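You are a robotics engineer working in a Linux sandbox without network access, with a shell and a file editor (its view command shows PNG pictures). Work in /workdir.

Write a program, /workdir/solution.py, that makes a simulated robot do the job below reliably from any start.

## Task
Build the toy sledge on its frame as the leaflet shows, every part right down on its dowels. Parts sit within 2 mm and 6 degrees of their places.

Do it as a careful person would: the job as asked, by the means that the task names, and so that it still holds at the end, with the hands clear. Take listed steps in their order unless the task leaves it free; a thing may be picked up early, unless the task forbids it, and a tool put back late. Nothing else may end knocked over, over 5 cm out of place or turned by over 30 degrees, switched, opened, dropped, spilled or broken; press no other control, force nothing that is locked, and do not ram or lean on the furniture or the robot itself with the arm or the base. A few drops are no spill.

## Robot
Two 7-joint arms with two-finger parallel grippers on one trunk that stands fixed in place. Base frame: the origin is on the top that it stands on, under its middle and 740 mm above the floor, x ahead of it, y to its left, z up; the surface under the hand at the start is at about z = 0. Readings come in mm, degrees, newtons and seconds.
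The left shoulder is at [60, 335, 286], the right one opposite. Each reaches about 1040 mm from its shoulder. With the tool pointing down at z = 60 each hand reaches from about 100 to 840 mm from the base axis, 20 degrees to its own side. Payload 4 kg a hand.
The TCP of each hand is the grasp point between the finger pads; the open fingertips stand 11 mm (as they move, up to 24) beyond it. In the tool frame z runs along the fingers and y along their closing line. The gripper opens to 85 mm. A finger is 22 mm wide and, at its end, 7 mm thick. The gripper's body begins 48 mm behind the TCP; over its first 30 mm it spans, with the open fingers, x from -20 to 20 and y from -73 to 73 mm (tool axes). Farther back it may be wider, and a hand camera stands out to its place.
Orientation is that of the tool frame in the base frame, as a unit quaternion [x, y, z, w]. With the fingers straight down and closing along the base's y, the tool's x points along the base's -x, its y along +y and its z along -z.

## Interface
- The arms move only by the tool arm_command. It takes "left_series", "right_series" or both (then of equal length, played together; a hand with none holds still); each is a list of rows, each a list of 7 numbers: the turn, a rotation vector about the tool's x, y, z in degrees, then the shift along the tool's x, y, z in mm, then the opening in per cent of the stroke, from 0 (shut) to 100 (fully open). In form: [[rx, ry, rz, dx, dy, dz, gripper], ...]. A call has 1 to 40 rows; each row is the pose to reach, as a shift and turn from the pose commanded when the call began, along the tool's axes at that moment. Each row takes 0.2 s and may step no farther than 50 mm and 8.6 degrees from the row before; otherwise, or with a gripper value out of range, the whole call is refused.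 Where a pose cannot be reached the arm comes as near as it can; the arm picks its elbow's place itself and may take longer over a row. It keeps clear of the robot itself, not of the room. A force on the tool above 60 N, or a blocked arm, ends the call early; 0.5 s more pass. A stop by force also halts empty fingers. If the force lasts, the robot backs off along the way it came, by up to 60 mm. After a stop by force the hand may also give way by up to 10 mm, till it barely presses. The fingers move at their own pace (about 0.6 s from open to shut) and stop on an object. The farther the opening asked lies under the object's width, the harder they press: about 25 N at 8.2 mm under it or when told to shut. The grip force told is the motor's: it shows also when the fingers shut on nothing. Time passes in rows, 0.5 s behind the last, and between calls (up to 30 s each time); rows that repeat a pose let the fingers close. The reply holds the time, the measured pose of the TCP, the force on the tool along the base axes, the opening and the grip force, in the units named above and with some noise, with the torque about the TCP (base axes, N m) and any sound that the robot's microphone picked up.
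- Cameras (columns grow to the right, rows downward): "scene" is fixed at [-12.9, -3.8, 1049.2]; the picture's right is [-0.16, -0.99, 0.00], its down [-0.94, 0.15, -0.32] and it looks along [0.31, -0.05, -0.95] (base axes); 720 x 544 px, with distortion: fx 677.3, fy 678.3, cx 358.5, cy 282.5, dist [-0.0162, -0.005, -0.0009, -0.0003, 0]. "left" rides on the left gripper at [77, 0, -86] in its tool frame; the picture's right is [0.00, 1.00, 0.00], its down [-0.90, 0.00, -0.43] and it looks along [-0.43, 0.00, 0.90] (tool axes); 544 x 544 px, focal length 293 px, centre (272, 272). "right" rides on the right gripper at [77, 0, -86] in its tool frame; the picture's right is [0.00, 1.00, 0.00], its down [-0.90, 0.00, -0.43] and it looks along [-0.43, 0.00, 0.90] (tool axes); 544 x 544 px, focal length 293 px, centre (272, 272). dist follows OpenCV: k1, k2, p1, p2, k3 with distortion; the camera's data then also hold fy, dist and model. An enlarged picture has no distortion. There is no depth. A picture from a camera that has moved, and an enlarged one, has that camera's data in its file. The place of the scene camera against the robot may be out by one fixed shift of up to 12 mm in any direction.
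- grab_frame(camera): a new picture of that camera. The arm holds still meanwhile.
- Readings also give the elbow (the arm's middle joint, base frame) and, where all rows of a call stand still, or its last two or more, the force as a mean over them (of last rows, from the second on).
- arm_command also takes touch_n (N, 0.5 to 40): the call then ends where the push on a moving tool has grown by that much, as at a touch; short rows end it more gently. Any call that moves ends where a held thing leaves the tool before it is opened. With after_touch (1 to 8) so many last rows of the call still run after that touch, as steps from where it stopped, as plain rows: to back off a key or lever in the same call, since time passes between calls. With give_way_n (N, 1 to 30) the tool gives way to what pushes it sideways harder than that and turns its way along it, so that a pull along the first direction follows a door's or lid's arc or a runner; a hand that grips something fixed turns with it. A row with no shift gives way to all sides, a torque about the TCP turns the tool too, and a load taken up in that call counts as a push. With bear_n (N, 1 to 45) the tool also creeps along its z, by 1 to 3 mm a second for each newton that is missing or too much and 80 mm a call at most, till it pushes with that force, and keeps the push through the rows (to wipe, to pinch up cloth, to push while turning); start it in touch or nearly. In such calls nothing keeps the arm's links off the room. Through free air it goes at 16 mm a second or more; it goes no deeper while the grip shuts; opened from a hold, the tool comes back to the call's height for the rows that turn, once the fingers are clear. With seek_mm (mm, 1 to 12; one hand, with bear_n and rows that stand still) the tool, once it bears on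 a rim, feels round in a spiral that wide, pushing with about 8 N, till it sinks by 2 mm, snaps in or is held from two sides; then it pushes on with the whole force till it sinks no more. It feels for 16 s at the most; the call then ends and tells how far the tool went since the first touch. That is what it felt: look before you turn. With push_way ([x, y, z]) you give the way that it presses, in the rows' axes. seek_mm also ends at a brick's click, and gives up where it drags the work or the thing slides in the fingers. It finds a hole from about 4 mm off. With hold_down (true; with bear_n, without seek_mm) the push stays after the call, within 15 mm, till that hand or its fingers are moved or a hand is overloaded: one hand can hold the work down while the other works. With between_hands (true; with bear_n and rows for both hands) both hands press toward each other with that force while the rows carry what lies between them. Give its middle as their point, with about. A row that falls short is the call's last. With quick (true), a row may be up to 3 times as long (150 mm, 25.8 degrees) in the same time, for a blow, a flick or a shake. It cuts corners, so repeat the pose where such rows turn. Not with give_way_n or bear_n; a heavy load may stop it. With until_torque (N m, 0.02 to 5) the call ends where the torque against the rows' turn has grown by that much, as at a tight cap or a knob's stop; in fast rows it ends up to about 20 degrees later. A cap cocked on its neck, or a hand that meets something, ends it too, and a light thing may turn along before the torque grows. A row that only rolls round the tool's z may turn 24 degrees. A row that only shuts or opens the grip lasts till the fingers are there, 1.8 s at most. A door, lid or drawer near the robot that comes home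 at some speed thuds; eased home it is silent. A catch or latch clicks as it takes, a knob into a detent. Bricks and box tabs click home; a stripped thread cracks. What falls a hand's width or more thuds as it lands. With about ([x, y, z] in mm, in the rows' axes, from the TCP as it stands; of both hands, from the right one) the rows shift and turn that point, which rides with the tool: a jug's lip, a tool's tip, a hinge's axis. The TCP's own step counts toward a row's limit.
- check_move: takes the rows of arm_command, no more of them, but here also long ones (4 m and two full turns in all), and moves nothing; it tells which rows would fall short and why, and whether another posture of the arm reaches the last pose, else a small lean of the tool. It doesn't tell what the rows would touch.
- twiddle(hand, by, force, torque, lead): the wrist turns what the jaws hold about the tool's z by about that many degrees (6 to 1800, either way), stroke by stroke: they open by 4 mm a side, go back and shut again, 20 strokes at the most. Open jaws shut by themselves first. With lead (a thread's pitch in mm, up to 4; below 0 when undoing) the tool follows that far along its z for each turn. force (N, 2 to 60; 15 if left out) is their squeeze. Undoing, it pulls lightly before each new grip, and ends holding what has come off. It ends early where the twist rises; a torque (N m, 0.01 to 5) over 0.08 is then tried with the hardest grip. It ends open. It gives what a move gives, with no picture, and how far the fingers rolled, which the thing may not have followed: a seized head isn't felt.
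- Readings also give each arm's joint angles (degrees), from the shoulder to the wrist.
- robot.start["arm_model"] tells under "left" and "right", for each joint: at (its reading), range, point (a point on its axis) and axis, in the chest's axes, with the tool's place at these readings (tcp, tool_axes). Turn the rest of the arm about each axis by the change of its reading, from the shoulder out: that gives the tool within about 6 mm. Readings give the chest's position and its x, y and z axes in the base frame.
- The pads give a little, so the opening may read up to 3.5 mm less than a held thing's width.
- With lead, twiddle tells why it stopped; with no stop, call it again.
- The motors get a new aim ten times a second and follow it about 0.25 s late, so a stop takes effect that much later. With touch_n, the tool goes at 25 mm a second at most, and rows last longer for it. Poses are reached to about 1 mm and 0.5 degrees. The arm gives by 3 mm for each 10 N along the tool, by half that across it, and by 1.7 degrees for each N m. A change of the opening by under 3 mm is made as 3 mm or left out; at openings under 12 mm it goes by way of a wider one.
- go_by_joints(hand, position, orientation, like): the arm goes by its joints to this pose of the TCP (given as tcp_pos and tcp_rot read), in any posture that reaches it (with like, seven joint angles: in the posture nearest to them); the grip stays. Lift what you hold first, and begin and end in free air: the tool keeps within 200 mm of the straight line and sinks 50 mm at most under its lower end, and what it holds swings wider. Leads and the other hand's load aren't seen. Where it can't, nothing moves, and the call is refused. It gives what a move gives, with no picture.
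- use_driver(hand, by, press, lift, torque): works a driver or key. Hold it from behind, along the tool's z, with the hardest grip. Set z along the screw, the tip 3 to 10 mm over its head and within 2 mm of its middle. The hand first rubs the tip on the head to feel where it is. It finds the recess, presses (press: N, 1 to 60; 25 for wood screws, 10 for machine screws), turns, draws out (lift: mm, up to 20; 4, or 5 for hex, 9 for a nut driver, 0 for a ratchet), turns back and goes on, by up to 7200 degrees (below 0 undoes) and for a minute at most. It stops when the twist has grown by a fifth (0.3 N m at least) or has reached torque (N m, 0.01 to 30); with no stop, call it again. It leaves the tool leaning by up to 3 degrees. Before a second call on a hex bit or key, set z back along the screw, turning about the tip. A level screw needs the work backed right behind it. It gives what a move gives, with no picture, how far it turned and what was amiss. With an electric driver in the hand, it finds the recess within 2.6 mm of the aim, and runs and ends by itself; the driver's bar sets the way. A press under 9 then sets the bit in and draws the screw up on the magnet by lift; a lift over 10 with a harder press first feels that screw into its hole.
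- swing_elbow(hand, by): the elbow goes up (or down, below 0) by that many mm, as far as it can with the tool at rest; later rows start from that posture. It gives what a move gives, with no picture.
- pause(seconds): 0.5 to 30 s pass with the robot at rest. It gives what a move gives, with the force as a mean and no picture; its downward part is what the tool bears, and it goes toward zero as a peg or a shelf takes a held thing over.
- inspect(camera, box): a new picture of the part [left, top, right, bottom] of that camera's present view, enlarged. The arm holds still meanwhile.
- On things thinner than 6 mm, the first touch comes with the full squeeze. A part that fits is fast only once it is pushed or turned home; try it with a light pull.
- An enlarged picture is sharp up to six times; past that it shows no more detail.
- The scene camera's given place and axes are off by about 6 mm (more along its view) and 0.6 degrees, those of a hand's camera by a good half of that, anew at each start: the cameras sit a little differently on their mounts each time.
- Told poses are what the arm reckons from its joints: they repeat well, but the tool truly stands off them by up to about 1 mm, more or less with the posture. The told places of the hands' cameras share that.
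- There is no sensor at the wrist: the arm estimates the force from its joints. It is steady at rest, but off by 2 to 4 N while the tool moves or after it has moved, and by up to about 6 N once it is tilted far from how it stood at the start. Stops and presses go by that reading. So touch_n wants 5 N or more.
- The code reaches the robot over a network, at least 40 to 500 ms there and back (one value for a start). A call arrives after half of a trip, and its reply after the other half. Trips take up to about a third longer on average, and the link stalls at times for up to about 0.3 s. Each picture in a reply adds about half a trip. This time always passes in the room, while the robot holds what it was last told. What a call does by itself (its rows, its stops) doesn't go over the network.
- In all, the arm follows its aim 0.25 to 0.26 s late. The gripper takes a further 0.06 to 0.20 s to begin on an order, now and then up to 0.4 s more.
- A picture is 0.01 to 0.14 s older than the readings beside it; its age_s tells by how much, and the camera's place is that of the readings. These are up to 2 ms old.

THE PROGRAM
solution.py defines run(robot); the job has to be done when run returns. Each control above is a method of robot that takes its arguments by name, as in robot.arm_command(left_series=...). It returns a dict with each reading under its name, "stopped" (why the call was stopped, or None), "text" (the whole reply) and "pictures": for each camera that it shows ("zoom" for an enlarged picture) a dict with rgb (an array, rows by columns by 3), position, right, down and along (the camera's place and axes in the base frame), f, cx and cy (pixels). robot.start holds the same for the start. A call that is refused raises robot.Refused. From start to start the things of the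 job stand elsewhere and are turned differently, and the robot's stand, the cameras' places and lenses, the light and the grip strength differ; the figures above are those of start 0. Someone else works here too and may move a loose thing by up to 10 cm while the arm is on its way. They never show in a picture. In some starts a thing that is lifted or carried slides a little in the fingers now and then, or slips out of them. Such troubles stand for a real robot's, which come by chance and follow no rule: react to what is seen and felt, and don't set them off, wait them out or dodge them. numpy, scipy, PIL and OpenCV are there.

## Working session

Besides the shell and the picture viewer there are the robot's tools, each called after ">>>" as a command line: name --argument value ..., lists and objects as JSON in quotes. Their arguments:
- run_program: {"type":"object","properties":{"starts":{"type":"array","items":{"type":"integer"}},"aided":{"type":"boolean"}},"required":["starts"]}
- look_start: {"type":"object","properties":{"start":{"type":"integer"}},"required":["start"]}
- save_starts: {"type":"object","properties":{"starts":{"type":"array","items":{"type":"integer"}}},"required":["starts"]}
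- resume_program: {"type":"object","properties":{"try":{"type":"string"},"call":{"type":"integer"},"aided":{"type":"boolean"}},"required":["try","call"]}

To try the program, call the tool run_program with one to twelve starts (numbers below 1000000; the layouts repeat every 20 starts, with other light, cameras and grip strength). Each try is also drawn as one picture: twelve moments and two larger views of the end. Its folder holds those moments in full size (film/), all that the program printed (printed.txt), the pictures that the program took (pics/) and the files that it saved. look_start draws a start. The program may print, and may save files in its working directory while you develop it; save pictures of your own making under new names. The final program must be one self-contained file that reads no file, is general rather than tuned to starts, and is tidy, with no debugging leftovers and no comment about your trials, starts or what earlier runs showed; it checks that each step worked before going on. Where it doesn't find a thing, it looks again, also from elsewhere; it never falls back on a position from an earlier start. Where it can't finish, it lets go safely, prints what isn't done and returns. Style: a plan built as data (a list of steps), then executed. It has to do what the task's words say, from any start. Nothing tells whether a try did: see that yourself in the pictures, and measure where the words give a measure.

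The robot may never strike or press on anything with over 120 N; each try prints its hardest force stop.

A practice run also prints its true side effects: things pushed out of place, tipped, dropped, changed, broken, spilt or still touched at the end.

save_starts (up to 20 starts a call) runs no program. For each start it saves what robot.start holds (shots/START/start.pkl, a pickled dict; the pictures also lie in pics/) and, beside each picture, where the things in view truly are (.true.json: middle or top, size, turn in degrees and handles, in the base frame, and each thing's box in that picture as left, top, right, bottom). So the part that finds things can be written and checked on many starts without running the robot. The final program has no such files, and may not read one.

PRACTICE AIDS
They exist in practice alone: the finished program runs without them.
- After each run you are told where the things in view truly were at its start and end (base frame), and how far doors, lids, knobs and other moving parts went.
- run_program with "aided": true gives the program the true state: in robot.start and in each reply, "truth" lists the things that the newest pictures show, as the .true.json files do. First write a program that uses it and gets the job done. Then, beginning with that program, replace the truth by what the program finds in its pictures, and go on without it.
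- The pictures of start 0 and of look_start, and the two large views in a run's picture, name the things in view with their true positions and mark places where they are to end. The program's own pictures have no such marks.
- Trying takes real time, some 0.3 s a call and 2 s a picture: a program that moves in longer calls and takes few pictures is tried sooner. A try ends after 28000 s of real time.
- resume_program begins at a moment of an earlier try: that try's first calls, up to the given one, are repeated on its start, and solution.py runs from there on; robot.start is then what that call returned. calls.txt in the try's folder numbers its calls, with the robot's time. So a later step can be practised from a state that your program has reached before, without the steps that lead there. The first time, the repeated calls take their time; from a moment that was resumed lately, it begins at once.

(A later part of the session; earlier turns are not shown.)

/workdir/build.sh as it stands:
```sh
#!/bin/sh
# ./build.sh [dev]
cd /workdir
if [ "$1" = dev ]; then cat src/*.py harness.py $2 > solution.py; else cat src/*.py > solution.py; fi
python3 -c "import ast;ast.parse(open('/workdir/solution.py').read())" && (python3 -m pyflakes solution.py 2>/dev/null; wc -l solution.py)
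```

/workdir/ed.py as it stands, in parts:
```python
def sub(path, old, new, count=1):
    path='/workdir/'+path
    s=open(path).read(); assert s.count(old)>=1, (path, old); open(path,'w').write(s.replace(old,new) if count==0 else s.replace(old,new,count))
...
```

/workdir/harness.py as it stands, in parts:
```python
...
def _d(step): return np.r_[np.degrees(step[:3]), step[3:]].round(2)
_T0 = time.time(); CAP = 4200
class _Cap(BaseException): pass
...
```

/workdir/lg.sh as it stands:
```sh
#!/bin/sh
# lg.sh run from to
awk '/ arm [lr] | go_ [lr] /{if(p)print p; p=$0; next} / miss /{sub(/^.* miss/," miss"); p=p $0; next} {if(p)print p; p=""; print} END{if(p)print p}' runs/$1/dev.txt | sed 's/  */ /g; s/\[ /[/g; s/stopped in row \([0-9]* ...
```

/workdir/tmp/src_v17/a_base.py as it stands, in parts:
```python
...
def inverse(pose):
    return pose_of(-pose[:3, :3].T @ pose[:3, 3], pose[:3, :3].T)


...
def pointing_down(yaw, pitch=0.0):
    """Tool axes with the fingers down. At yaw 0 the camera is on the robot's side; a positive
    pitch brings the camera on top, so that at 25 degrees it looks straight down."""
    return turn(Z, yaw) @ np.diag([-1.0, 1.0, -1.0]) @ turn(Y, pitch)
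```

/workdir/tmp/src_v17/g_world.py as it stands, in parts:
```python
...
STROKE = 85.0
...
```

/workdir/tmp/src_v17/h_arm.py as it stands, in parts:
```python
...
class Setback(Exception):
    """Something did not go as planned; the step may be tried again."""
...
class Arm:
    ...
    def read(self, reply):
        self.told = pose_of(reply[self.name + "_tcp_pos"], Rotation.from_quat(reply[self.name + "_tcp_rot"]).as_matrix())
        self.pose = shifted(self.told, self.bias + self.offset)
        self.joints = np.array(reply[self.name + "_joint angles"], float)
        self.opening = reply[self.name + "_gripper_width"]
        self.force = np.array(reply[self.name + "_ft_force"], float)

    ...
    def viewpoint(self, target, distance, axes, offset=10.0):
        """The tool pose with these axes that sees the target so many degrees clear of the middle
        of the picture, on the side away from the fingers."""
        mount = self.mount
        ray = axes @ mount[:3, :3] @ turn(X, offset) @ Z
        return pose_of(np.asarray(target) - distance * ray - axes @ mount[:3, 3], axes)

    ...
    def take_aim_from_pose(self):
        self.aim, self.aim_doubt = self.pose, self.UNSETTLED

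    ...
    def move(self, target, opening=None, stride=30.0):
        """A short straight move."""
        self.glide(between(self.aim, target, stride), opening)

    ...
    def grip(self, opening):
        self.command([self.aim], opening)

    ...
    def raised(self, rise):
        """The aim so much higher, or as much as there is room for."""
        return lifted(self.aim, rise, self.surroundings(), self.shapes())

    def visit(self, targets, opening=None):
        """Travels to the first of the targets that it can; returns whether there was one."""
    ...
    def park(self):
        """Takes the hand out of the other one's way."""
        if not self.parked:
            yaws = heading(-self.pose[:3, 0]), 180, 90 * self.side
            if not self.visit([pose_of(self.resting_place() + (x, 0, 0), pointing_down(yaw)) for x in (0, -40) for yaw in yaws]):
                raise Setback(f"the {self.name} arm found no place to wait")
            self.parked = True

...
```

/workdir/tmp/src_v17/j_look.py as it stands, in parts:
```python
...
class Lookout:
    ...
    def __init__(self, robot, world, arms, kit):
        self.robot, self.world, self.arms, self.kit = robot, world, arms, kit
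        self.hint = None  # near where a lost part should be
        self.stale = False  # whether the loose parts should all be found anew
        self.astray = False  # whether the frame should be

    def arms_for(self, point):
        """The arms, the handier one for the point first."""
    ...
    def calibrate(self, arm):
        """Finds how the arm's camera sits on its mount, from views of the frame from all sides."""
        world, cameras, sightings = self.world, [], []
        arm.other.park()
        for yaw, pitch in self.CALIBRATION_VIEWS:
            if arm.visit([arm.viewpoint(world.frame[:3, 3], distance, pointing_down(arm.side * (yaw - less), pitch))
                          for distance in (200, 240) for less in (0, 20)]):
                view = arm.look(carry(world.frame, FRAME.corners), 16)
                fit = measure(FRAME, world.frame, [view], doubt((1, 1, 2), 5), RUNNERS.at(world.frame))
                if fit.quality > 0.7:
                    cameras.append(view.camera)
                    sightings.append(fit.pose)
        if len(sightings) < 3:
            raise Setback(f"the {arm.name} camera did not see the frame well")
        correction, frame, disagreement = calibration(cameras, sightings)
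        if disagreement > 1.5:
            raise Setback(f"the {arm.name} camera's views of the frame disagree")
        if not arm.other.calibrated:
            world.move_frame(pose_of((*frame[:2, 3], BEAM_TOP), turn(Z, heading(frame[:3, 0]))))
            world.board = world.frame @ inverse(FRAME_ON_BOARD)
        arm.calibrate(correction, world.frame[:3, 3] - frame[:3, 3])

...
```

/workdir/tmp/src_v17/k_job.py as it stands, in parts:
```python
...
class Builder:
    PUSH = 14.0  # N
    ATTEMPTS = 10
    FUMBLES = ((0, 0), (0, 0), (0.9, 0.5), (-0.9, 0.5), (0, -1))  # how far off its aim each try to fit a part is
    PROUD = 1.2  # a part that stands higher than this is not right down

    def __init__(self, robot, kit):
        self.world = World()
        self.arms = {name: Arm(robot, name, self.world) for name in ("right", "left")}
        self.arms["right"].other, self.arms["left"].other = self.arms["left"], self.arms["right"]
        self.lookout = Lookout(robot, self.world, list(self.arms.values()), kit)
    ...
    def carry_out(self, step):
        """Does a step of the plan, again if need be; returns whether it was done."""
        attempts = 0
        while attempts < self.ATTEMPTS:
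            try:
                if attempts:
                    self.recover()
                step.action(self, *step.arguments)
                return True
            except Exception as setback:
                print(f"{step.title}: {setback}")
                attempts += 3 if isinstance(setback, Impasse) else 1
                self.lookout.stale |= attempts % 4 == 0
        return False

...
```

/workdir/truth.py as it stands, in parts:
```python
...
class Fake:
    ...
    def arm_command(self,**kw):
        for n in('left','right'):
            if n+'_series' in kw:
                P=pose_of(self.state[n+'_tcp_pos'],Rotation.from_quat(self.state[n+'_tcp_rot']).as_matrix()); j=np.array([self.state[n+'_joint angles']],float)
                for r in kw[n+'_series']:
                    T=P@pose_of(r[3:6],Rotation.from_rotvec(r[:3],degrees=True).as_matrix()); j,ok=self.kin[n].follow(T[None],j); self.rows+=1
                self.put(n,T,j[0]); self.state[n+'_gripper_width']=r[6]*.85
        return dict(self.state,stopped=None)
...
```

View /workdir/tmp/v.png

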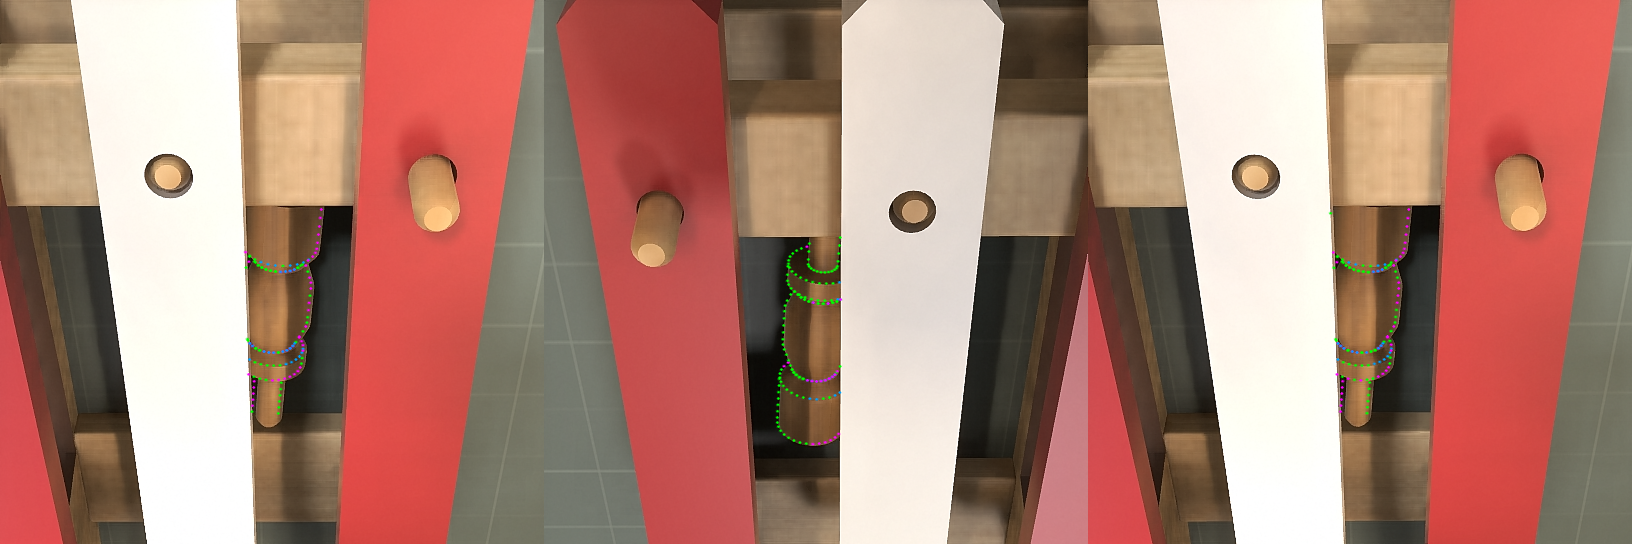

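```bash
cd /workdir; python3 - <<'E'
from ed import *
sub('src/k_job.py', "ATTEMPTS = 10", "ATTEMPTS = 16")
sub('src/k_job.py', "attempts += 3 if isinstance(setback, Impasse) else 1\n                self.lookout.stale |= attempts % 4 == 0",
 "attempts += 5 if isinstance(setback, Impasse) else 1\n                self.lookout.stale |= attempts % 5 == 0")
sub('src/j_look.py', '''        self.astray = False  # whether the frame should be
''', '''        self.astray = False  # whether the frame should be
        self.circuits = Counter()  # how often each arm has been round the frame
''')
sub('src/j_look.py', '''        world, cameras, sightings = self.world, [], []
        arm.other.park()
        for yaw, pitch in self.CALIBRATION_VIEWS:
            if arm.visit([arm.viewpoint(world.frame[:3, 3], distance, pointing_down(arm.side * (yaw - less), pitch))
''', '''        world, cameras, sightings, first = self.world, [], [], 35 * self.circuits[arm]
        self.circuits[arm] += 1
        arm.other.park()
        for yaw, pitch in self.CALIBRATION_VIEWS:
            if arm.visit([arm.viewpoint(world.frame[:3, 3], distance, pointing_down(arm.side * (first + yaw - less), pitch))
''')
E
./build.sh dev
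```

```text
2452 solution.py
```

>>> run_program --starts '[40,42,45,46,48,53]' --aided true

```text
start 40: the program ran to its end; ended at 1016 s after 387 calls; force stops 0; side effects: none; picture: runs/019_start40/film.png
truly, at the start (base frame, mm): deck slat middle [337.0, 236.0, 14.0], turned -90.0 degrees; deck slat middle [279.0, 236.0, 14.0], turned -90.0 degrees; deck slat middle [422.0, 233.0, 14.0], turned -84.0 degrees; turned post middle [206.0, -238.0, 39.0], turned -18.0 degrees; turned post middle [306.0, -307.0, 39.0], turned 6.0 degrees; turned post middle [204.0, -406.0, 39.0], turned 139.0 degrees; turned post middle [293.0, -273.0, 39.0], turned 59.0 degrees; side rail middle [521.0, -294.0, 14.0], turned 78.0 degrees; side rail middle [382.0, -354.0, 14.0], turned 95.0 degrees; back rest middle [489.0, 201.0, 30.0], turned -54.0 degrees; glitter knob middle [333.0, -378.0, 19.0], turned 146.0 degrees; glitter knob middle [427.0, -327.0, 19.0], turned -172.0 degrees; sledge frame middle [414.0, -36.0, 45.0], turned -90.0 degrees; sledge kit board middle [364.0, -34.0, 9.0], turned -90.0 degrees; sledge leaflet middle [663.0, -51.0, 133.0], turned -89.0 degrees
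truly, at the end (base frame, mm): deck slat middle [415.0, -23.0, 62.0], turned -90.0 degrees; deck slat middle [450.0, -23.0, 62.0], turned -90.0 degrees; deck slat middle [379.0, -23.0, 62.0], turned -90.0 degrees; turned post middle [451.0, -79.0, 96.0], turned -93.0 degrees; turned post middle [379.0, 33.0, 96.0], turned 111.0 degrees; turned post middle [379.0, -79.0, 96.0], turned 111.0 degrees; turned post middle [451.0, 33.0, 96.0], turned 134.0 degrees; side rail middle [451.0, -23.0, 112.0], turned 90.0 degrees; side rail middle [379.0, -24.0, 112.0], turned 90.0 degrees; back rest middle [415.0, 33.0, 137.0], turned 1.0 degrees; glitter knob middle [379.0, -80.0, 127.0], turned -26.0 degrees; glitter knob middle [451.0, -80.0, 127.0], turned -171.0 degrees; green t-shirt middle [383.0, 503.0, 32.0], its own corners (two of the hem, then the upper outer ends) [[378.0, 582.0, 1.0], [387.0, 510.0, 1.0], [285.0, 454.0, 1.0], [460.0, 558.0, 1.0]], the middle of its top edge [361.0, 419.0, 5.0], 20% lying open; red velvet cloth middle [348.0, -556.0, 20.0], its own corners [[416.0, -607.0, 2.0], [376.0, -515.0, 0.0], [349.0, -445.0, 0.0], [281.0, -546.0, 2.0]], 17% lying open
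fit the left slat: the left arm did not get where it was sent (stopped in row 6 (left hand): the held thing left the tool; the commanded pos
fit the right slat: the fingers did not close on it
fit the right knob: the right arm did not get where it was sent (stopped in row 9 (right hand): the held thing left the tool; the commanded 
The sledge is built.
sim 1016 s, real 2309 s, 113 pictures

start 42: the program ran to its end; ended at 1013 s after 362 calls; force stops 0; side effects: none; picture: runs/019_start42/film.png
truly, at the start (base frame, mm): deck slat middle [319.0, 322.0, 14.0], turned -62.0 degrees; deck slat middle [181.0, 219.0, 11.0], turned -57.0 degrees; deck slat middle [470.0, 376.0, 14.0], turned 146.0 degrees; turned post middle [280.0, -134.0, 39.0], turned 126.0 degrees; turned post middle [240.0, -206.0, 39.0], turned 115.0 degrees; turned post middle [162.0, -333.0, 7.0], turned 96.0 degrees; turned post middle [271.0, -374.0, 39.0], turned -102.0 degrees; side rail middle [467.0, -347.0, 14.0], turned 80.0 degrees; side rail middle [347.0, -256.0, 14.0], turned -112.0 degrees; back rest middle [477.0, 249.0, 30.0], turned 76.0 degrees; glitter knob middle [362.0, -161.0, 19.0], turned 159.0 degrees; glitter knob middle [318.0, -134.0, 19.0], turned 171.0 degrees; sledge frame middle [414.0, 14.0, 45.0], turned -90.0 degrees; sledge leaflet middle [656.0, 32.0, 133.0], turned -89.0 degrees; sledge kit board middle [364.0, 16.0, 9.0], turned -90.0 degrees
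truly, at the end (base frame, mm): deck slat middle [415.0, 26.0, 62.0], turned -90.0 degrees; deck slat middle [379.0, 26.0, 62.0], turned -90.0 degrees; deck slat middle [451.0, 26.0, 62.0], turned 90.0 degrees; turned post middle [451.0, 83.0, 96.0], turned 156.0 degrees; turned post middle [379.0, 82.0, 96.0], turned -171.0 degrees; turned post middle [379.0, -30.0, 96.0], turned 161.0 degrees; turned post middle [451.0, -30.0, 96.0], turned 18.0 degrees; side rail middle [451.0, 26.0, 112.0], turned 90.0 degrees; side rail middle [379.0, 26.0, 112.0], turned -90.0 degrees; back rest middle [415.0, 82.0, 137.0], turned 0.0 degrees; glitter knob middle [451.0, -29.0, 127.0], turned 128.0 degrees; glitter knob middle [378.0, -29.0, 127.0], turned 142.0 degrees; red velvet cloth middle [348.0, -506.0, 20.0], its own corners [[416.0, -557.0, 2.0], [376.0, -465.0, 0.0], [349.0, -395.0, 0.0], [281.0, -496.0, 2.0]], 17% lying open; green t-shirt middle [383.0, 553.0, 32.0], its own corners (two of the hem, then the upper outer ends) [[378.0, 632.0, 1.0], [387.0, 560.0, 1.0], [285.0, 504.0, 1.0], [460.0, 608.0, 1.0]], the middle of its top edge [361.0, 469.0, 5.0], 20% lying open
fit the front right post: it has slid too far in the fingers
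The sledge is built.
sim 1013 s, real 2324 s, 103 pictures

start 45: the program ran to its end; ended at 979 s after 354 calls; force stops 0; side effects: none; picture: runs/019_start45/film.png
truly, at the start (base frame, mm): deck slat middle [337.0, 336.0, 14.0], turned -90.0 degrees; deck slat middle [279.0, 336.0, 14.0], turned -90.0 degrees; deck slat middle [395.0, 336.0, 14.0], turned -90.0 degrees; turned post middle [168.0, -104.0, 30.0], turned -121.0 degrees; turned post middle [305.0, -222.0, 39.0], turned -135.0 degrees; turned post middle [258.0, -295.0, 39.0], turned -60.0 degrees; turned post middle [201.0, -342.0, 30.0], turned 31.0 degrees; side rail middle [508.0, -194.0, 14.0], turned -2.0 degrees; side rail middle [395.0, -157.0, 14.0], turned 98.0 degrees; back rest middle [468.0, 431.0, 30.0], turned -50.0 degrees; glitter knob middle [395.0, -318.0, 19.0], turned -119.0 degrees; glitter knob middle [515.0, -290.0, 19.0], turned 29.0 degrees; sledge frame middle [414.0, 64.0, 45.0], turned -90.0 degrees; sledge kit board middle [364.0, 66.0, 9.0], turned -90.0 degrees; sledge leaflet middle [656.0, 54.0, 133.0], turned -94.0 degrees; green t-shirt middle [383.0, 603.0, 32.0], its own corners (two of the hem, then the upper outer ends) [[379.0, 682.0, 1.0], [387.0, 610.0, 1.0], [285.0, 554.0, 1.0], [460.0, 658.0, 1.0]], the middle of its top edge [361.0, 519.0, 5.0], 20% lying open
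truly, at the end (base frame, mm): deck slat middle [415.0, 77.0, 62.0], turned -90.0 degrees; deck slat middle [379.0, 77.0, 62.0], turned -90.0 degrees; deck slat middle [450.0, 77.0, 62.0], turned -90.0 degrees; turned post middle [379.0, 133.0, 96.0], turned 164.0 degrees; turned post middle [451.0, 133.0, 96.0], turned 166.0 degrees; turned post middle [451.0, 21.0, 96.0], turned -104.0 degrees; turned post middle [379.0, 21.0, 96.0], turned 1.0 degrees; side rail middle [451.0, 77.0, 112.0], turned 90.0 degrees; side rail middle [379.0, 77.0, 112.0], turned 90.0 degrees; back rest middle [415.0, 133.0, 137.0], turned 180.0 degrees; glitter knob middle [379.0, 21.0, 127.0], turned -90.0 degrees; glitter knob middle [451.0, 22.0, 127.0], turned 44.0 degrees; red velvet cloth middle [348.0, -456.0, 20.0], its own corners [[415.0, -507.0, 2.0], [376.0, -415.0, 0.0], [349.0, -345.0, 0.0], [281.0, -446.0, 2.0]], 17% lying open; green t-shirt middle [383.0, 603.0, 32.0], its own corners (two of the hem, then the upper outer ends) [[379.0, 682.0, 1.0], [387.0, 610.0, 1.0], [285.0, 554.0, 1.0], [460.0, 658.0, 1.0]], the middle of its top edge [361.0, 519.0, 5.0], 20% lying open; sledge frame middle [415.0, 65.0, 45.0], turned -90.0 degrees
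The sledge is built.
sim 979 s, real 2120 s, 105 pictures

start 46: the program ran to its end; ended at 1091 s after 366 calls; force stops 0; side effects: none; picture: runs/019_start46/film.png
truly, at the start (base frame, mm): deck slat middle [302.0, 328.0, 14.0], turned -85.0 degrees; deck slat middle [165.0, 209.0, 14.0], turned -153.0 degrees; deck slat middle [345.0, 286.0, 14.0], turned -90.0 degrees; turned post middle [211.0, -175.0, 39.0], turned -113.0 degrees; turned post middle [143.0, -414.0, 7.0], turned -19.0 degrees; turned post middle [249.0, -250.0, 39.0], turned 150.0 degrees; turned post middle [199.0, -340.0, 39.0], turned 163.0 degrees; side rail middle [388.0, -256.0, 14.0], turned -92.0 degrees; side rail middle [395.0, -369.0, 14.0], turned 175.0 degrees; back rest middle [460.0, 327.0, 30.0], turned -132.0 degrees; glitter knob middle [467.0, -276.0, 19.0], turned -16.0 degrees; glitter knob middle [316.0, -304.0, 19.0], turned 139.0 degrees; sledge leaflet middle [594.0, -35.0, 133.0], turned -90.0 degrees; sledge frame middle [364.0, 14.0, 45.0], turned -90.0 degrees; sledge kit board middle [314.0, 16.0, 9.0], turned -90.0 degrees
truly, at the end (base frame, mm): deck slat middle [365.0, 27.0, 62.0], turned -90.0 degrees; deck slat middle [329.0, 27.0, 62.0], turned -90.0 degrees; deck slat middle [401.0, 27.0, 62.0], turned -90.0 degrees; turned post middle [401.0, 83.0, 96.0], turned -173.0 degrees; turned post middle [329.0, -29.0, 96.0], turned -94.0 degrees; turned post middle [329.0, 83.0, 96.0], turned 121.0 degrees; turned post middle [401.0, -29.0, 96.0], turned 133.0 degrees; side rail middle [329.0, 27.0, 112.0], turned -90.0 degrees; side rail middle [401.0, 27.0, 112.0], turned -90.0 degrees; back rest middle [365.0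, 83.0, 137.0], turned 180.0 degrees; glitter knob middle [401.0, -30.0, 127.0], turned -46.0 degrees; glitter knob middle [329.0, -29.0, 127.0], turned -146.0 degrees; green t-shirt middle [333.0, 553.0, 32.0], its own corners (two of the hem, then the upper outer ends) [[329.0, 632.0, 1.0], [337.0, 560.0, 1.0], [235.0, 504.0, 1.0], [410.0, 608.0, 1.0]], the middle of its top edge [311.0, 469.0, 5.0], 20% lying open; red velvet cloth middle [298.0, -506.0, 20.0], its own corners [[365.0, -557.0, 2.0], [326.0, -465.0, 0.0], [299.0, -395.0, 0.0], [231.0, -496.0, 2.0]], 17% lying open
fit the front right post: the left arm could not change its posture
The sledge is built.
sim 1091 s, real 2478 s, 100 pictures

start 48: the program ran to its end; ended at 859 s after 352 calls; force stops 0; side effects: none; picture: runs/019_start48/film.png
truly, at the start (base frame, mm): deck slat middle [355.0, 236.0, 14.0], turned -94.0 degrees; deck slat middle [188.0, 169.0, 12.0], turned 152.0 degrees; deck slat middle [395.0, 236.0, 14.0], turned -90.0 degrees; turned post middle [224.0, -182.0, 39.0], turned 31.0 degrees; turned post middle [288.0, -381.0, 39.0], turned -61.0 degrees; turned post middle [164.0, -273.0, 30.0], turned -124.0 degrees; turned post middle [232.0, -349.0, 39.0], turned 47.0 degrees; side rail middle [338.0, -357.0, 14.0], turned 81.0 degrees; side rail middle [507.0, -286.0, 14.0], turned -10.0 degrees; back rest middle [495.0, 240.0, 30.0], turned -176.0 degrees; glitter knob middle [479.0, -391.0, 19.0], turned -48.0 degrees; glitter knob middle [363.0, -244.0, 19.0], turned -40.0 degrees; sledge frame middle [414.0, -36.0, 45.0], turned -90.0 degrees; sledge leaflet middle [654.0, -37.0, 133.0], turned -89.0 degrees; sledge kit board middle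 [364.0, -34.0, 9.0], turned -90.0 degrees; red velvet cloth middle [348.0, -556.0, 20.0], its own corners [[416.0, -607.0, 2.0], [376.0, -515.0, 0.0], [349.0, -445.0, 0.0], [281.0, -546.0, 2.0]], 17% lying open
truly, at the end (base frame, mm): deck slat middle [414.0, -23.0, 62.0], turned -90.0 degrees; deck slat middle [378.0, -23.0, 62.0], turned 90.0 degrees; deck slat middle [451.0, -23.0, 62.0], turned -90.0 degrees; turned post middle [379.0, 33.0, 96.0], turned 106.0 degrees; turned post middle [378.0, -78.0, 96.0], turned -34.0 degrees; turned post middle [451.0, -79.0, 96.0], turned 2.0 degrees; side rail middle [378.0, -22.0, 112.0], turned 90.0 degrees; side rail middle [451.0, -23.0, 112.0], turned 90.0 degrees; back rest middle [415.0, 33.0, 137.0], turned -180.0 degrees; glitter knob middle [451.0, -78.0, 127.0], turned -48.0 degrees; glitter knob middle [378.0, -78.0, 127.0], turned -56.0 degrees; green t-shirt middle [383.0, 503.0, 32.0], its own corners (two of the hem, then the upper outer ends) [[378.0, 582.0, 1.0], [387.0, 510.0, 1.0], [285.0, 454.0, 1.0], [460.0, 558.0, 1.0]], the middle of its top edge [361.0, 419.0, 5.0], 20% lying open; red velvet cloth middle [348.0, -556.0, 20.0], its own corners [[416.0, -607.0, 2.0], [376.0, -515.0, 0.0], [349.0, -445.0, 0.0], [281.0, -546.0, 2.0]], 17% lying open
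fit the left slat: it is no longer where it was
The sledge is built.
sim 858 s, real 1897 s, 104 pictures

start 53: the program ran to its end; ended at 938 s after 329 calls; force stops 0; side effects: none; picture: runs/019_start53/film.png
truly, at the start (base frame, mm): deck slat middle [287.0, 286.0, 14.0], turned -90.0 degrees; deck slat middle [229.0, 286.0, 14.0], turned -90.0 degrees; deck slat middle [345.0, 286.0, 14.0], turned -90.0 degrees; turned post middle [182.0, -147.0, 39.0], turned 35.0 degrees; turned post middle [254.0, -308.0, 39.0], turned -76.0 degrees; turned post middle [210.0, -227.0, 39.0], turned -37.0 degrees; turned post middle [212.0, -273.0, 39.0], turned 115.0 degrees; side rail middle [304.0, -254.0, 14.0], turned -90.0 degrees; side rail middle [359.0, -254.0, 14.0], turned -90.0 degrees; back rest middle [457.0, 241.0, 30.0], turned -134.0 degrees; glitter knob middle [474.0, -270.0, 19.0], turned -10.0 degrees; glitter knob middle [347.0, -375.0, 19.0], turned 84.0 degrees; sledge leaflet middle [613.0, -1.0, 133.0], turned -91.0 degrees; sledge frame middle [364.0, 14.0, 45.0], turned -90.0 degrees; sledge kit board middle [314.0, 16.0, 9.0], turned -90.0 degrees; green t-shirt middle [333.0, 553.0, 32.0], its own corners (two of the hem, then the upper outer ends) [[328.0, 632.0, 1.0], [337.0, 560.0, 1.0], [235.0, 504.0, 1.0], [410.0, 608.0, 1.0]], the middle of its top edge [311.0, 469.0, 5.0], 20% lying open
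truly, at the end (base frame, mm): deck slat middle [364.0, 27.0, 62.0], turned -90.0 degrees; deck slat middle [328.0, 27.0, 62.0], turned -90.0 degrees; deck slat middle [400.0, 27.0, 62.0], turned -90.0 degrees; turned post middle [400.0, 82.0, 96.0], turned -40.0 degrees; turned post middle [328.0, 83.0, 96.0], turned -91.0 degrees; turned post middle [328.0, -30.0, 96.0], turned -68.0 degrees; turned post middle [400.0, -30.0, 96.0], turned 83.0 degrees; side rail middle [328.0, 27.0, 112.0], turned -90.0 degrees; side rail middle [400.0, 26.0, 112.0], turned -90.0 degrees; back rest middle [364.0, 83.0, 137.0], turned -180.0 degrees; glitter knob middle [400.0, -30.0, 127.0], turned -14.0 degrees; glitter knob middle [328.0, -30.0, 127.0], turned 176.0 degrees; green t-shirt middle [333.0, 553.0, 32.0], its own corners (two of the hem, then the upper outer ends) [[328.0, 632.0, 1.0], [337.0, 560.0, 1.0], [235.0, 504.0, 1.0], [410.0, 608.0, 1.0]], the middle of its top edge [311.0, 469.0, 5.0], 20% lying open; red velvet cloth middle [298.0, -506.0, 20.0], its own corners [[366.0, -557.0, 2.0], [326.0, -465.0, 0.0], [299.0, -395.0, 0.0], [231.0, -496.0, 2.0]], 17% lying open
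The sledge is built.
sim 938 s, real 1969 s, 94 pictures
```

```bash
cd /workdir; ls runs/019_start*/cross*; grep -h "cross failed" runs/019_start*/dev.txt | cut -c1-500; t=$(grep "could not change" runs/019_start46/dev.txt | head -1 | awk '{print int($1)}'); ./lg.sh 019_start46 $((t-50)) $((t+75)) 190 | grep -v -E "measure|colour|likeliest"; echo; t=$(grep "slid too far" runs/019_start42/dev.txt | head -1 | awk '{print int($1)}'); ./lg.sh 019_start42 $((t-60)) $((t+5)) 190 | grep -v -E "colour|likeliest"
```

```text
runs/019_start40/cross072.pkl
runs/019_start40/cross347.pkl
runs/019_start46/cross198.pkl
 201.2 c72   cross failed left the left arm did not get where it was sent (stopped in row 6 (left hand): the held thing left the tool; the commanded pose is now the measured one) None cpu 1
 870.5 c347  cross failed right the right arm did not get where it was sent (stopped in row 9 (right hand): the held thing left the tool; the commanded pose is now the measured one) None cpu 1
 682.0 c198  cross failed left the left arm could not change its posture Refused('it found no way there; nothing moved') cpu 2
 641.0 c190 l 8 [297.2 228.2 128.6] F [0.3 -1.1 0.5] w 32.8 0.0 miss [-0.13 -0.23 -0.04 0.31 0.46 0.12]
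 641.0 c191 look 53 l f=1105
 643.0 c192 l 2 [353.4 225.7 85.2] F [0.9 -1.8 1.1] w 32.8 0.0 miss [-0.03 -0.16 -0.12 0.33 0.19 0.15]
 643.0 c193 look 54 l f=910
 643.0 c193 pinpoint True post [351.1 236.3 16.3] tilt 91
 643.0 c193 way post [351.1 236.3 16.3] left final cost 12.1 76/-14 > -150/75 open 32.4 26.4 grip [-19.66 -0. 25.64]
 643.0 c193 TAKE post
 673.2 c194 l 1 [351.5 231.5 70.5] F [0.8 -1.8 3. ] w 32.8 0.0 miss [0.06 0. 0.15 -0.07 -0.34 -0.18]
 675.5 c195 l 7 T8 [353.8 240.9 36.8] F [2.3 -3.5 1.5] w 32.8 0.1 miss [-0.03 -0.07 0.14 0.05 0.26 -0.07]
 677.0 c196 l 1 [354.1 240.8 36.7] F [1.9 -3.6 1.3] w 14.8 43.5 miss [-0.03 -0.07 0.14 0.35 0.16 -0.17]
 678.3 c197 l 2 [354. 240.9 48.6] F [0.4 -1.4 -0.3] w 14.8 44.0 miss [-0.03 -0.07 0.14 0.25 0.26 -0.27]
 682.0 c198 l 4 [350.7 230.2 158.6] F [0.9 -1.3 0.5] w 14.8 43.9 miss [-0.02 -0.05 0.12 -0.52 -0.1 0.9 ]
 682.0 c198 cross failed left the left could not change its posture Refused('it found no way there; nothing moved') cpu 2
 682.0 c198 PRINT fit the front right post: the left could not change its posture
 682.0 c198 RECOVER
 684.5 c199 l 6 T8 [351.2 230.4 188. ] F [-1.1 -2.6 -0.6] w 14.8 43.2 miss [-0.02 -0.03 0.1 0.11 0.11 0.13]
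 684.5 c199 SET_DOWN post
 690.4 c200 l 16 [350.5 236.9 55.8] F [0.3 -0.9 2.2] w 14.8 43.7 miss [-0.02 0.05 -0.33 0.12 -0.03 -0.9 ]
 690.4 c201 look 55 l f=865
 692.6 c202 l 1 [349.6 237.3 45.1] F [0.5 -0.1 2. ] w 14.8 43.8 miss [0.16 -0.04 0.02 -0.38 0.29 0.54]
 694.9 c203 l 7 T8 [350.1 236.5 36.8] F [0. -0.5 8.6] w 14.8 44.1 miss [0.14 -0.04 -0.09 0.12 -0.51 2.24]
 694.9 c203 RELEASE post
 696.9 c204 l 1 [350.2 236.6 36.9] F [0.4 -1. 2.3] w 26.5 0.1 miss [0.14 -0.04 -0.09 0.22 -0.41 2.34]
 698.7 c205 l 5 [361.8 233.7 83. ] F [1.1 -0.5 1. ] w 26.5 0.1 miss [0.13 -0.16 -0.09 -0.24 -0.4 0.01]
 698.7 c205 APPROACH post
 698.7 c205 way post [353.4 235.3 16.5] left final cost 10.2 165/-29 > -150/60 open 32.4 26.4 grip [-17.04 -0. 32.18]
 705.2 c206 l 3 [388.2 170.3 118.6] F [0.3 0.1 1.4] w 32.3 0.1 miss [0.26 -0.03 -0.09 -0.38 -0.02 -0.42]
 705.2 c207 look 56 l f=1188
 707.2 c208 l 2 [379.9 228.6 79.9] F [1.3 -2.2 1.6] w 32.3 0.1 miss [-0.01 0.26 0.1 -0.15 -0.49 -0.21]
 707.2 c209 look 57 l f=989
 707.2 c209 pinpoint True post [352.3 232.9 16.3] tilt 91
 707.2 c209 way post [352.3 232.9 16.3] left final cost 9.9 166/-39 > -150/50 open 32.4 26.4 grip [-14.39 -0. 36.07]
 707.2 c209 TAKE post
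 721.3 c210 l 2 [380.1 225.9 62.6] F [-0.7 -1.3 2.5] w 32.3 0.1 miss [0.21 0.02 -0.25 0.24 -0.8 0.28]
 723.9 c211 l 8 T8 [357.6 232.2 35.1] F [2.1 0.2 1.5] w 32.3 0.1 miss [0.14 0.03 -0.1 -0.4 0.19 -0.4 ]
 725.3 c212 l 1 [357.7 232.2 35.4] F [2.3 0.1 2. ] w 14.0 43.7 miss [0.14 0.03 -0.1 -0.3 0.19 -0.1 ]
 726.6 c213 l 2 [358.4 231.8 47.4] F [-0.4 -0.9 1.6] w 14.0 43.8 miss [0.14 0.03 -0.1 0.4 -0.21 -0.1 ]
 730.2 c214 l 3 [376. 227.4 116.6] F [-1.5 -0.6 1.2] w 14.0 43.6 miss [0.06 -0.07 -0.2 0.23 -0.27 0.2 ]
 740.3 c215 go_ l 0 [285.4 -52.9 218.9] F [0.5 -1.8 -2.6] w 14.0 44.3 
 742.0 c216 l 4 [312.3 -38. 129.3] F [1.7 -2.7 -1.2] w 14.0 43.6 miss [0.06 -0.06 0.32 0.14 0.53 -0.1 ]
 742.0 c216 LINE_UP post
 742.0 c217 look 58 l f=603
 742.0 c217 sight: tool - seat [-0.29 0.19 -0. -0.22 0.31 28.81]
 744.9 c218 l 2 [312.9 -39. 117.9] F [2.3 -3.2 -0.2] w 14.0 43.5 miss [-0.14 0.18 -0.08 0.16 -0.59 0.37]
 744.9 c219 look 59 l f=570
 744.9 c219 sight: tool - seat [-0.35 0.1 -0. 0.37 -0.59 17.51]
 744.9 c219 LOWER post
 747.6 c220 l 1 [312.9 -39.1 115.8] F [1.6 -3.2 0.9] w 14.0 43.6 miss [-0.36 0.07 -0.01 0.09 -0.6 0.5 ]
 748.7 c221 l 1 [313. -39.1 113.3] F [0.9 -2.2 -2.2] w 14.0 44.0 miss [0.16 0.1 -0.03 0.19 -0.6 -0.5 ]
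 751.2 c222 l 8 T8 [312.6 -39.1 100. ] F [0.4 -2.3 2.2] w 14.0 44.1 miss [0.1 -0.07 -0.06 -0.21 -0.6 1.7 ]
 751.2 c222 lower -> True
 752.3 c223 l 1 [312.6 -39.2 99.9] F [0. -1.9 5. ] w 14.0 43.8 miss [0.18 -0.16 0.07 -0.21 -0.7 2.83]
 753.4 c224 l 1 [313.1 -38.8 100. ] F [0. -3.3 -0.8] w 14.0 43.6 miss [-0.04 0.05 -0.12 0.29 -0.3 -0.1 ]
 753.4 c225 look 60 l f=524
 753.4 c225 sight: tool - seat [0.12 0.18 -0. 0.23 0.05 0.34]
 753.4 c225 RELEASE post
 756.2 c226 l 1 [313.1 -38.8 100. ] F [0.3 -2.9 -1.5] w 26.7 0.0 miss [0.04 0.18 -0.06 0.29 -0.3 -0.1 ]

 569.3 c187 r 6 [408.8 -165.3 127.9] F [-0.8 2.1 0.3] w 31.9 0.0 miss [0.13 -0.21 -0.21 -0.45 0.37 -0.13]
 569.3 c188 look 54 r f=1153
 570.9 c189 r 2 [464.5 -176.3 84.4] F [-1.5 2.8 1.6] w 31.9 0.1 miss [-0.04 0.11 -0.25 -0.07 -0.64 -0.15]
 570.9 c190 look 55 r f=947
 570.9 c190 measure r31 [54, 55] q=0.94 merit=380 [-0.25 -0.01 0.07 -0.03 -0.22 0.61]
 570.9 c190 measure r31 [54, 55] q=0.94 merit=380 [-0.32 0.01 1.23 0.95 0.16 0.29]
 570.9 c190 measure r31 [54, 55] q=0.94 merit=379 [-0.08 -0. 0.03 0.02 0.03 0.11]
 570.9 c190 pinpoint True post [463. -184. 16.3] tilt 91
 570.9 c190 way post [463. -184. 16.3] right final cost 10.7 91/14 > -30/-75 open 32.4 26.4 grip [19.66 -0. 25.64]
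 570.9 c190 TAKE post
 584.5 c191 r 1 [464.9 -179.5 70.1] F [-2.7 1.7 1.2] w 31.9 0.1 miss [-0.03 0.01 0.15 0.27 0.22 -0.29]
 586.6 c192 r 7 T8 [464.7 -189.3 36.6] F [-1. 1.5 -0.4] w 31.9 0.2 miss [-0.03 0.01 0.15 -0.21 -0.52 0.02]
 587.9 c193 r 1 [464.7 -189.1 36.9] F [-1. 1.6 -0.2] w 14.7 36.6 miss [-0.03 0.01 0.15 -0.21 -0.32 0.32]
 589.1 c194 r 2 [465. -188.7 49.1] F [-2.8 1.6 -1.9] w 14.7 36.7 miss [-0.03 0.01 0.15 0.09 0.08 0.52]
 597.0 c195 r 27 [361.7 -72.7 166.8] F [-2.4 4.8 -2.8] w 14.7 36.5 
 600.0 c196 r 11 [361.1 -20.1 119.7] F [-1.5 5.8 -2.3] w 14.7 36.8 miss [-0.02 -0.22 0.39 -0.38 -0.29 -0.63]
 600.0 c196 LINE_UP post
 600.0 c197 look 56 r f=465
 600.0 c197 measure r31 [56] q=0.90 merit=149 [2.61 4.97 0.02 -1.11 0.63 0.09]
 600.0 c197 measure r31 [56] q=0.91 merit=158 [2.65 5.09 -0.01 -1.07 0.61 0.13]
 600.0 c197 measure r99 [56] q=0.92 merit=481 [-0.1 0.09 -0.18 -0.47 -0.18 -0.31]
 600.0 c197 sight: tool - seat [2.73 4.88 -0.01 1.07 -0.96 30.89]
 602.1 c198 r 2 [360.1 -18.9 106.7] F [-2.9 6.7 -2.8] w 14.7 37.2 miss [0. -0.26 -0.21 0.24 0.52 0.65]
 602.1 c199 look 57 r f=461
 602.1 c199 measure r31 [57] q=0.90 merit=159 [0.03 0.09 -0.01 0.02 -0.04 0.06]
 602.1 c199 measure r31 [57] q=0.91 merit=160 [0.01 0.07 -0.07 0.07 -0.07 0.08]
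 602.1 c199 measure r99 [57] q=0.90 merit=794 [-0.06 -0.01 0.25 -0.35 0.25 -0.03]
 602.1 c199 sight: tool - seat [0.08 0.05 -0. 0.46 -0.03 17.7 ]
 602.1 c199 line_up SETBACK it has slid too far in the fingers
 602.1 c199 PRINT fit the front right post: it has slid too far in the fingers
 602.1 c199 RECOVER
 605.3 c200 r 6 T8 [360.1 -19. 135.9] F [-2.1 6.9 -3.7] w 14.7 36.8 miss [0.07 0.07 -0.01 0.13 0.3 -0.29]
 605.3 c200 SET_DOWN post
```

```bash
cd /workdir; cat > drops2.py <<'E'

# ---- dev: let go of parts on purpose on the move, to practise finding them again ----
_rng = None; _dropped = set(); _now = [None]
_build_in = Builder.build_in
def _mark(self, way, fitting):
    global _rng
    if _rng is None: _rng = np.random.default_rng(int(abs(self.world.frame[0, 3] + self.arms['left'].robot.start['left_tcp_pos'][0]) * 100) + 7)
    _now[0] = None
    if fitting not in _dropped:
        _dropped.add(fitting)
        if _rng.random() < DROP_P[fitting.kind.name]: _now[0] = way
    return _build_in(self, way, fitting)
Builder.build_in = _mark
_glide = Arm.glide
def _drop_glide(self, poses, opening=None):
    way = _now[0]
    if way is not None and way.arm is self and self.load and len(poses) >= 7:
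        _now[0] = None; k = int(_rng.integers(max(3, len(poses) // 3), len(poses) + 1))
        aim = self.aim; rows = []
        for i, pose in enumerate(poses[:k][:40]):
            local = inverse(aim) @ pose; spin = Rotation.from_matrix(local[:3, :3]).as_rotvec(degrees=True)
            if rows and (np.linalg.norm(spin) > 175 or np.linalg.norm(spin - rows[-1][:3]) > 8.55): break
            rows.append([*spin.tolist(), *local[:3, 3].tolist(), 0.0])
        for row in rows[-2:]: row[6] = (way.hold.width + 6) / STROKE * 100
        self.read(self.robot.arm_command(**{self.name + '_series': rows})); self.take_aim_from_pose(); self.parked = False
        self.asked = way.hold.width + 6
        if self.pose[2, 3] < 200: self.move(self.raised(30))
        self.grip(0)
        raise Setback('DROP %s row %d of %d' % (way.part.kind.name, len(rows), len(poses)))
    return _glide(self, poses, opening)
Arm.glide = _drop_glide
DROP_P = {'white slat': 0.15, 'red slat': 0.15, 'post': 0.3, 'side rail': 0.6, 'back rest': 1.0, 'knob': 0.9}
E
sed -i 's/CAP = 4200/CAP = 4500/' harness.py; ./build.sh dev drops2.py
```

```text
2484 solution.py
```

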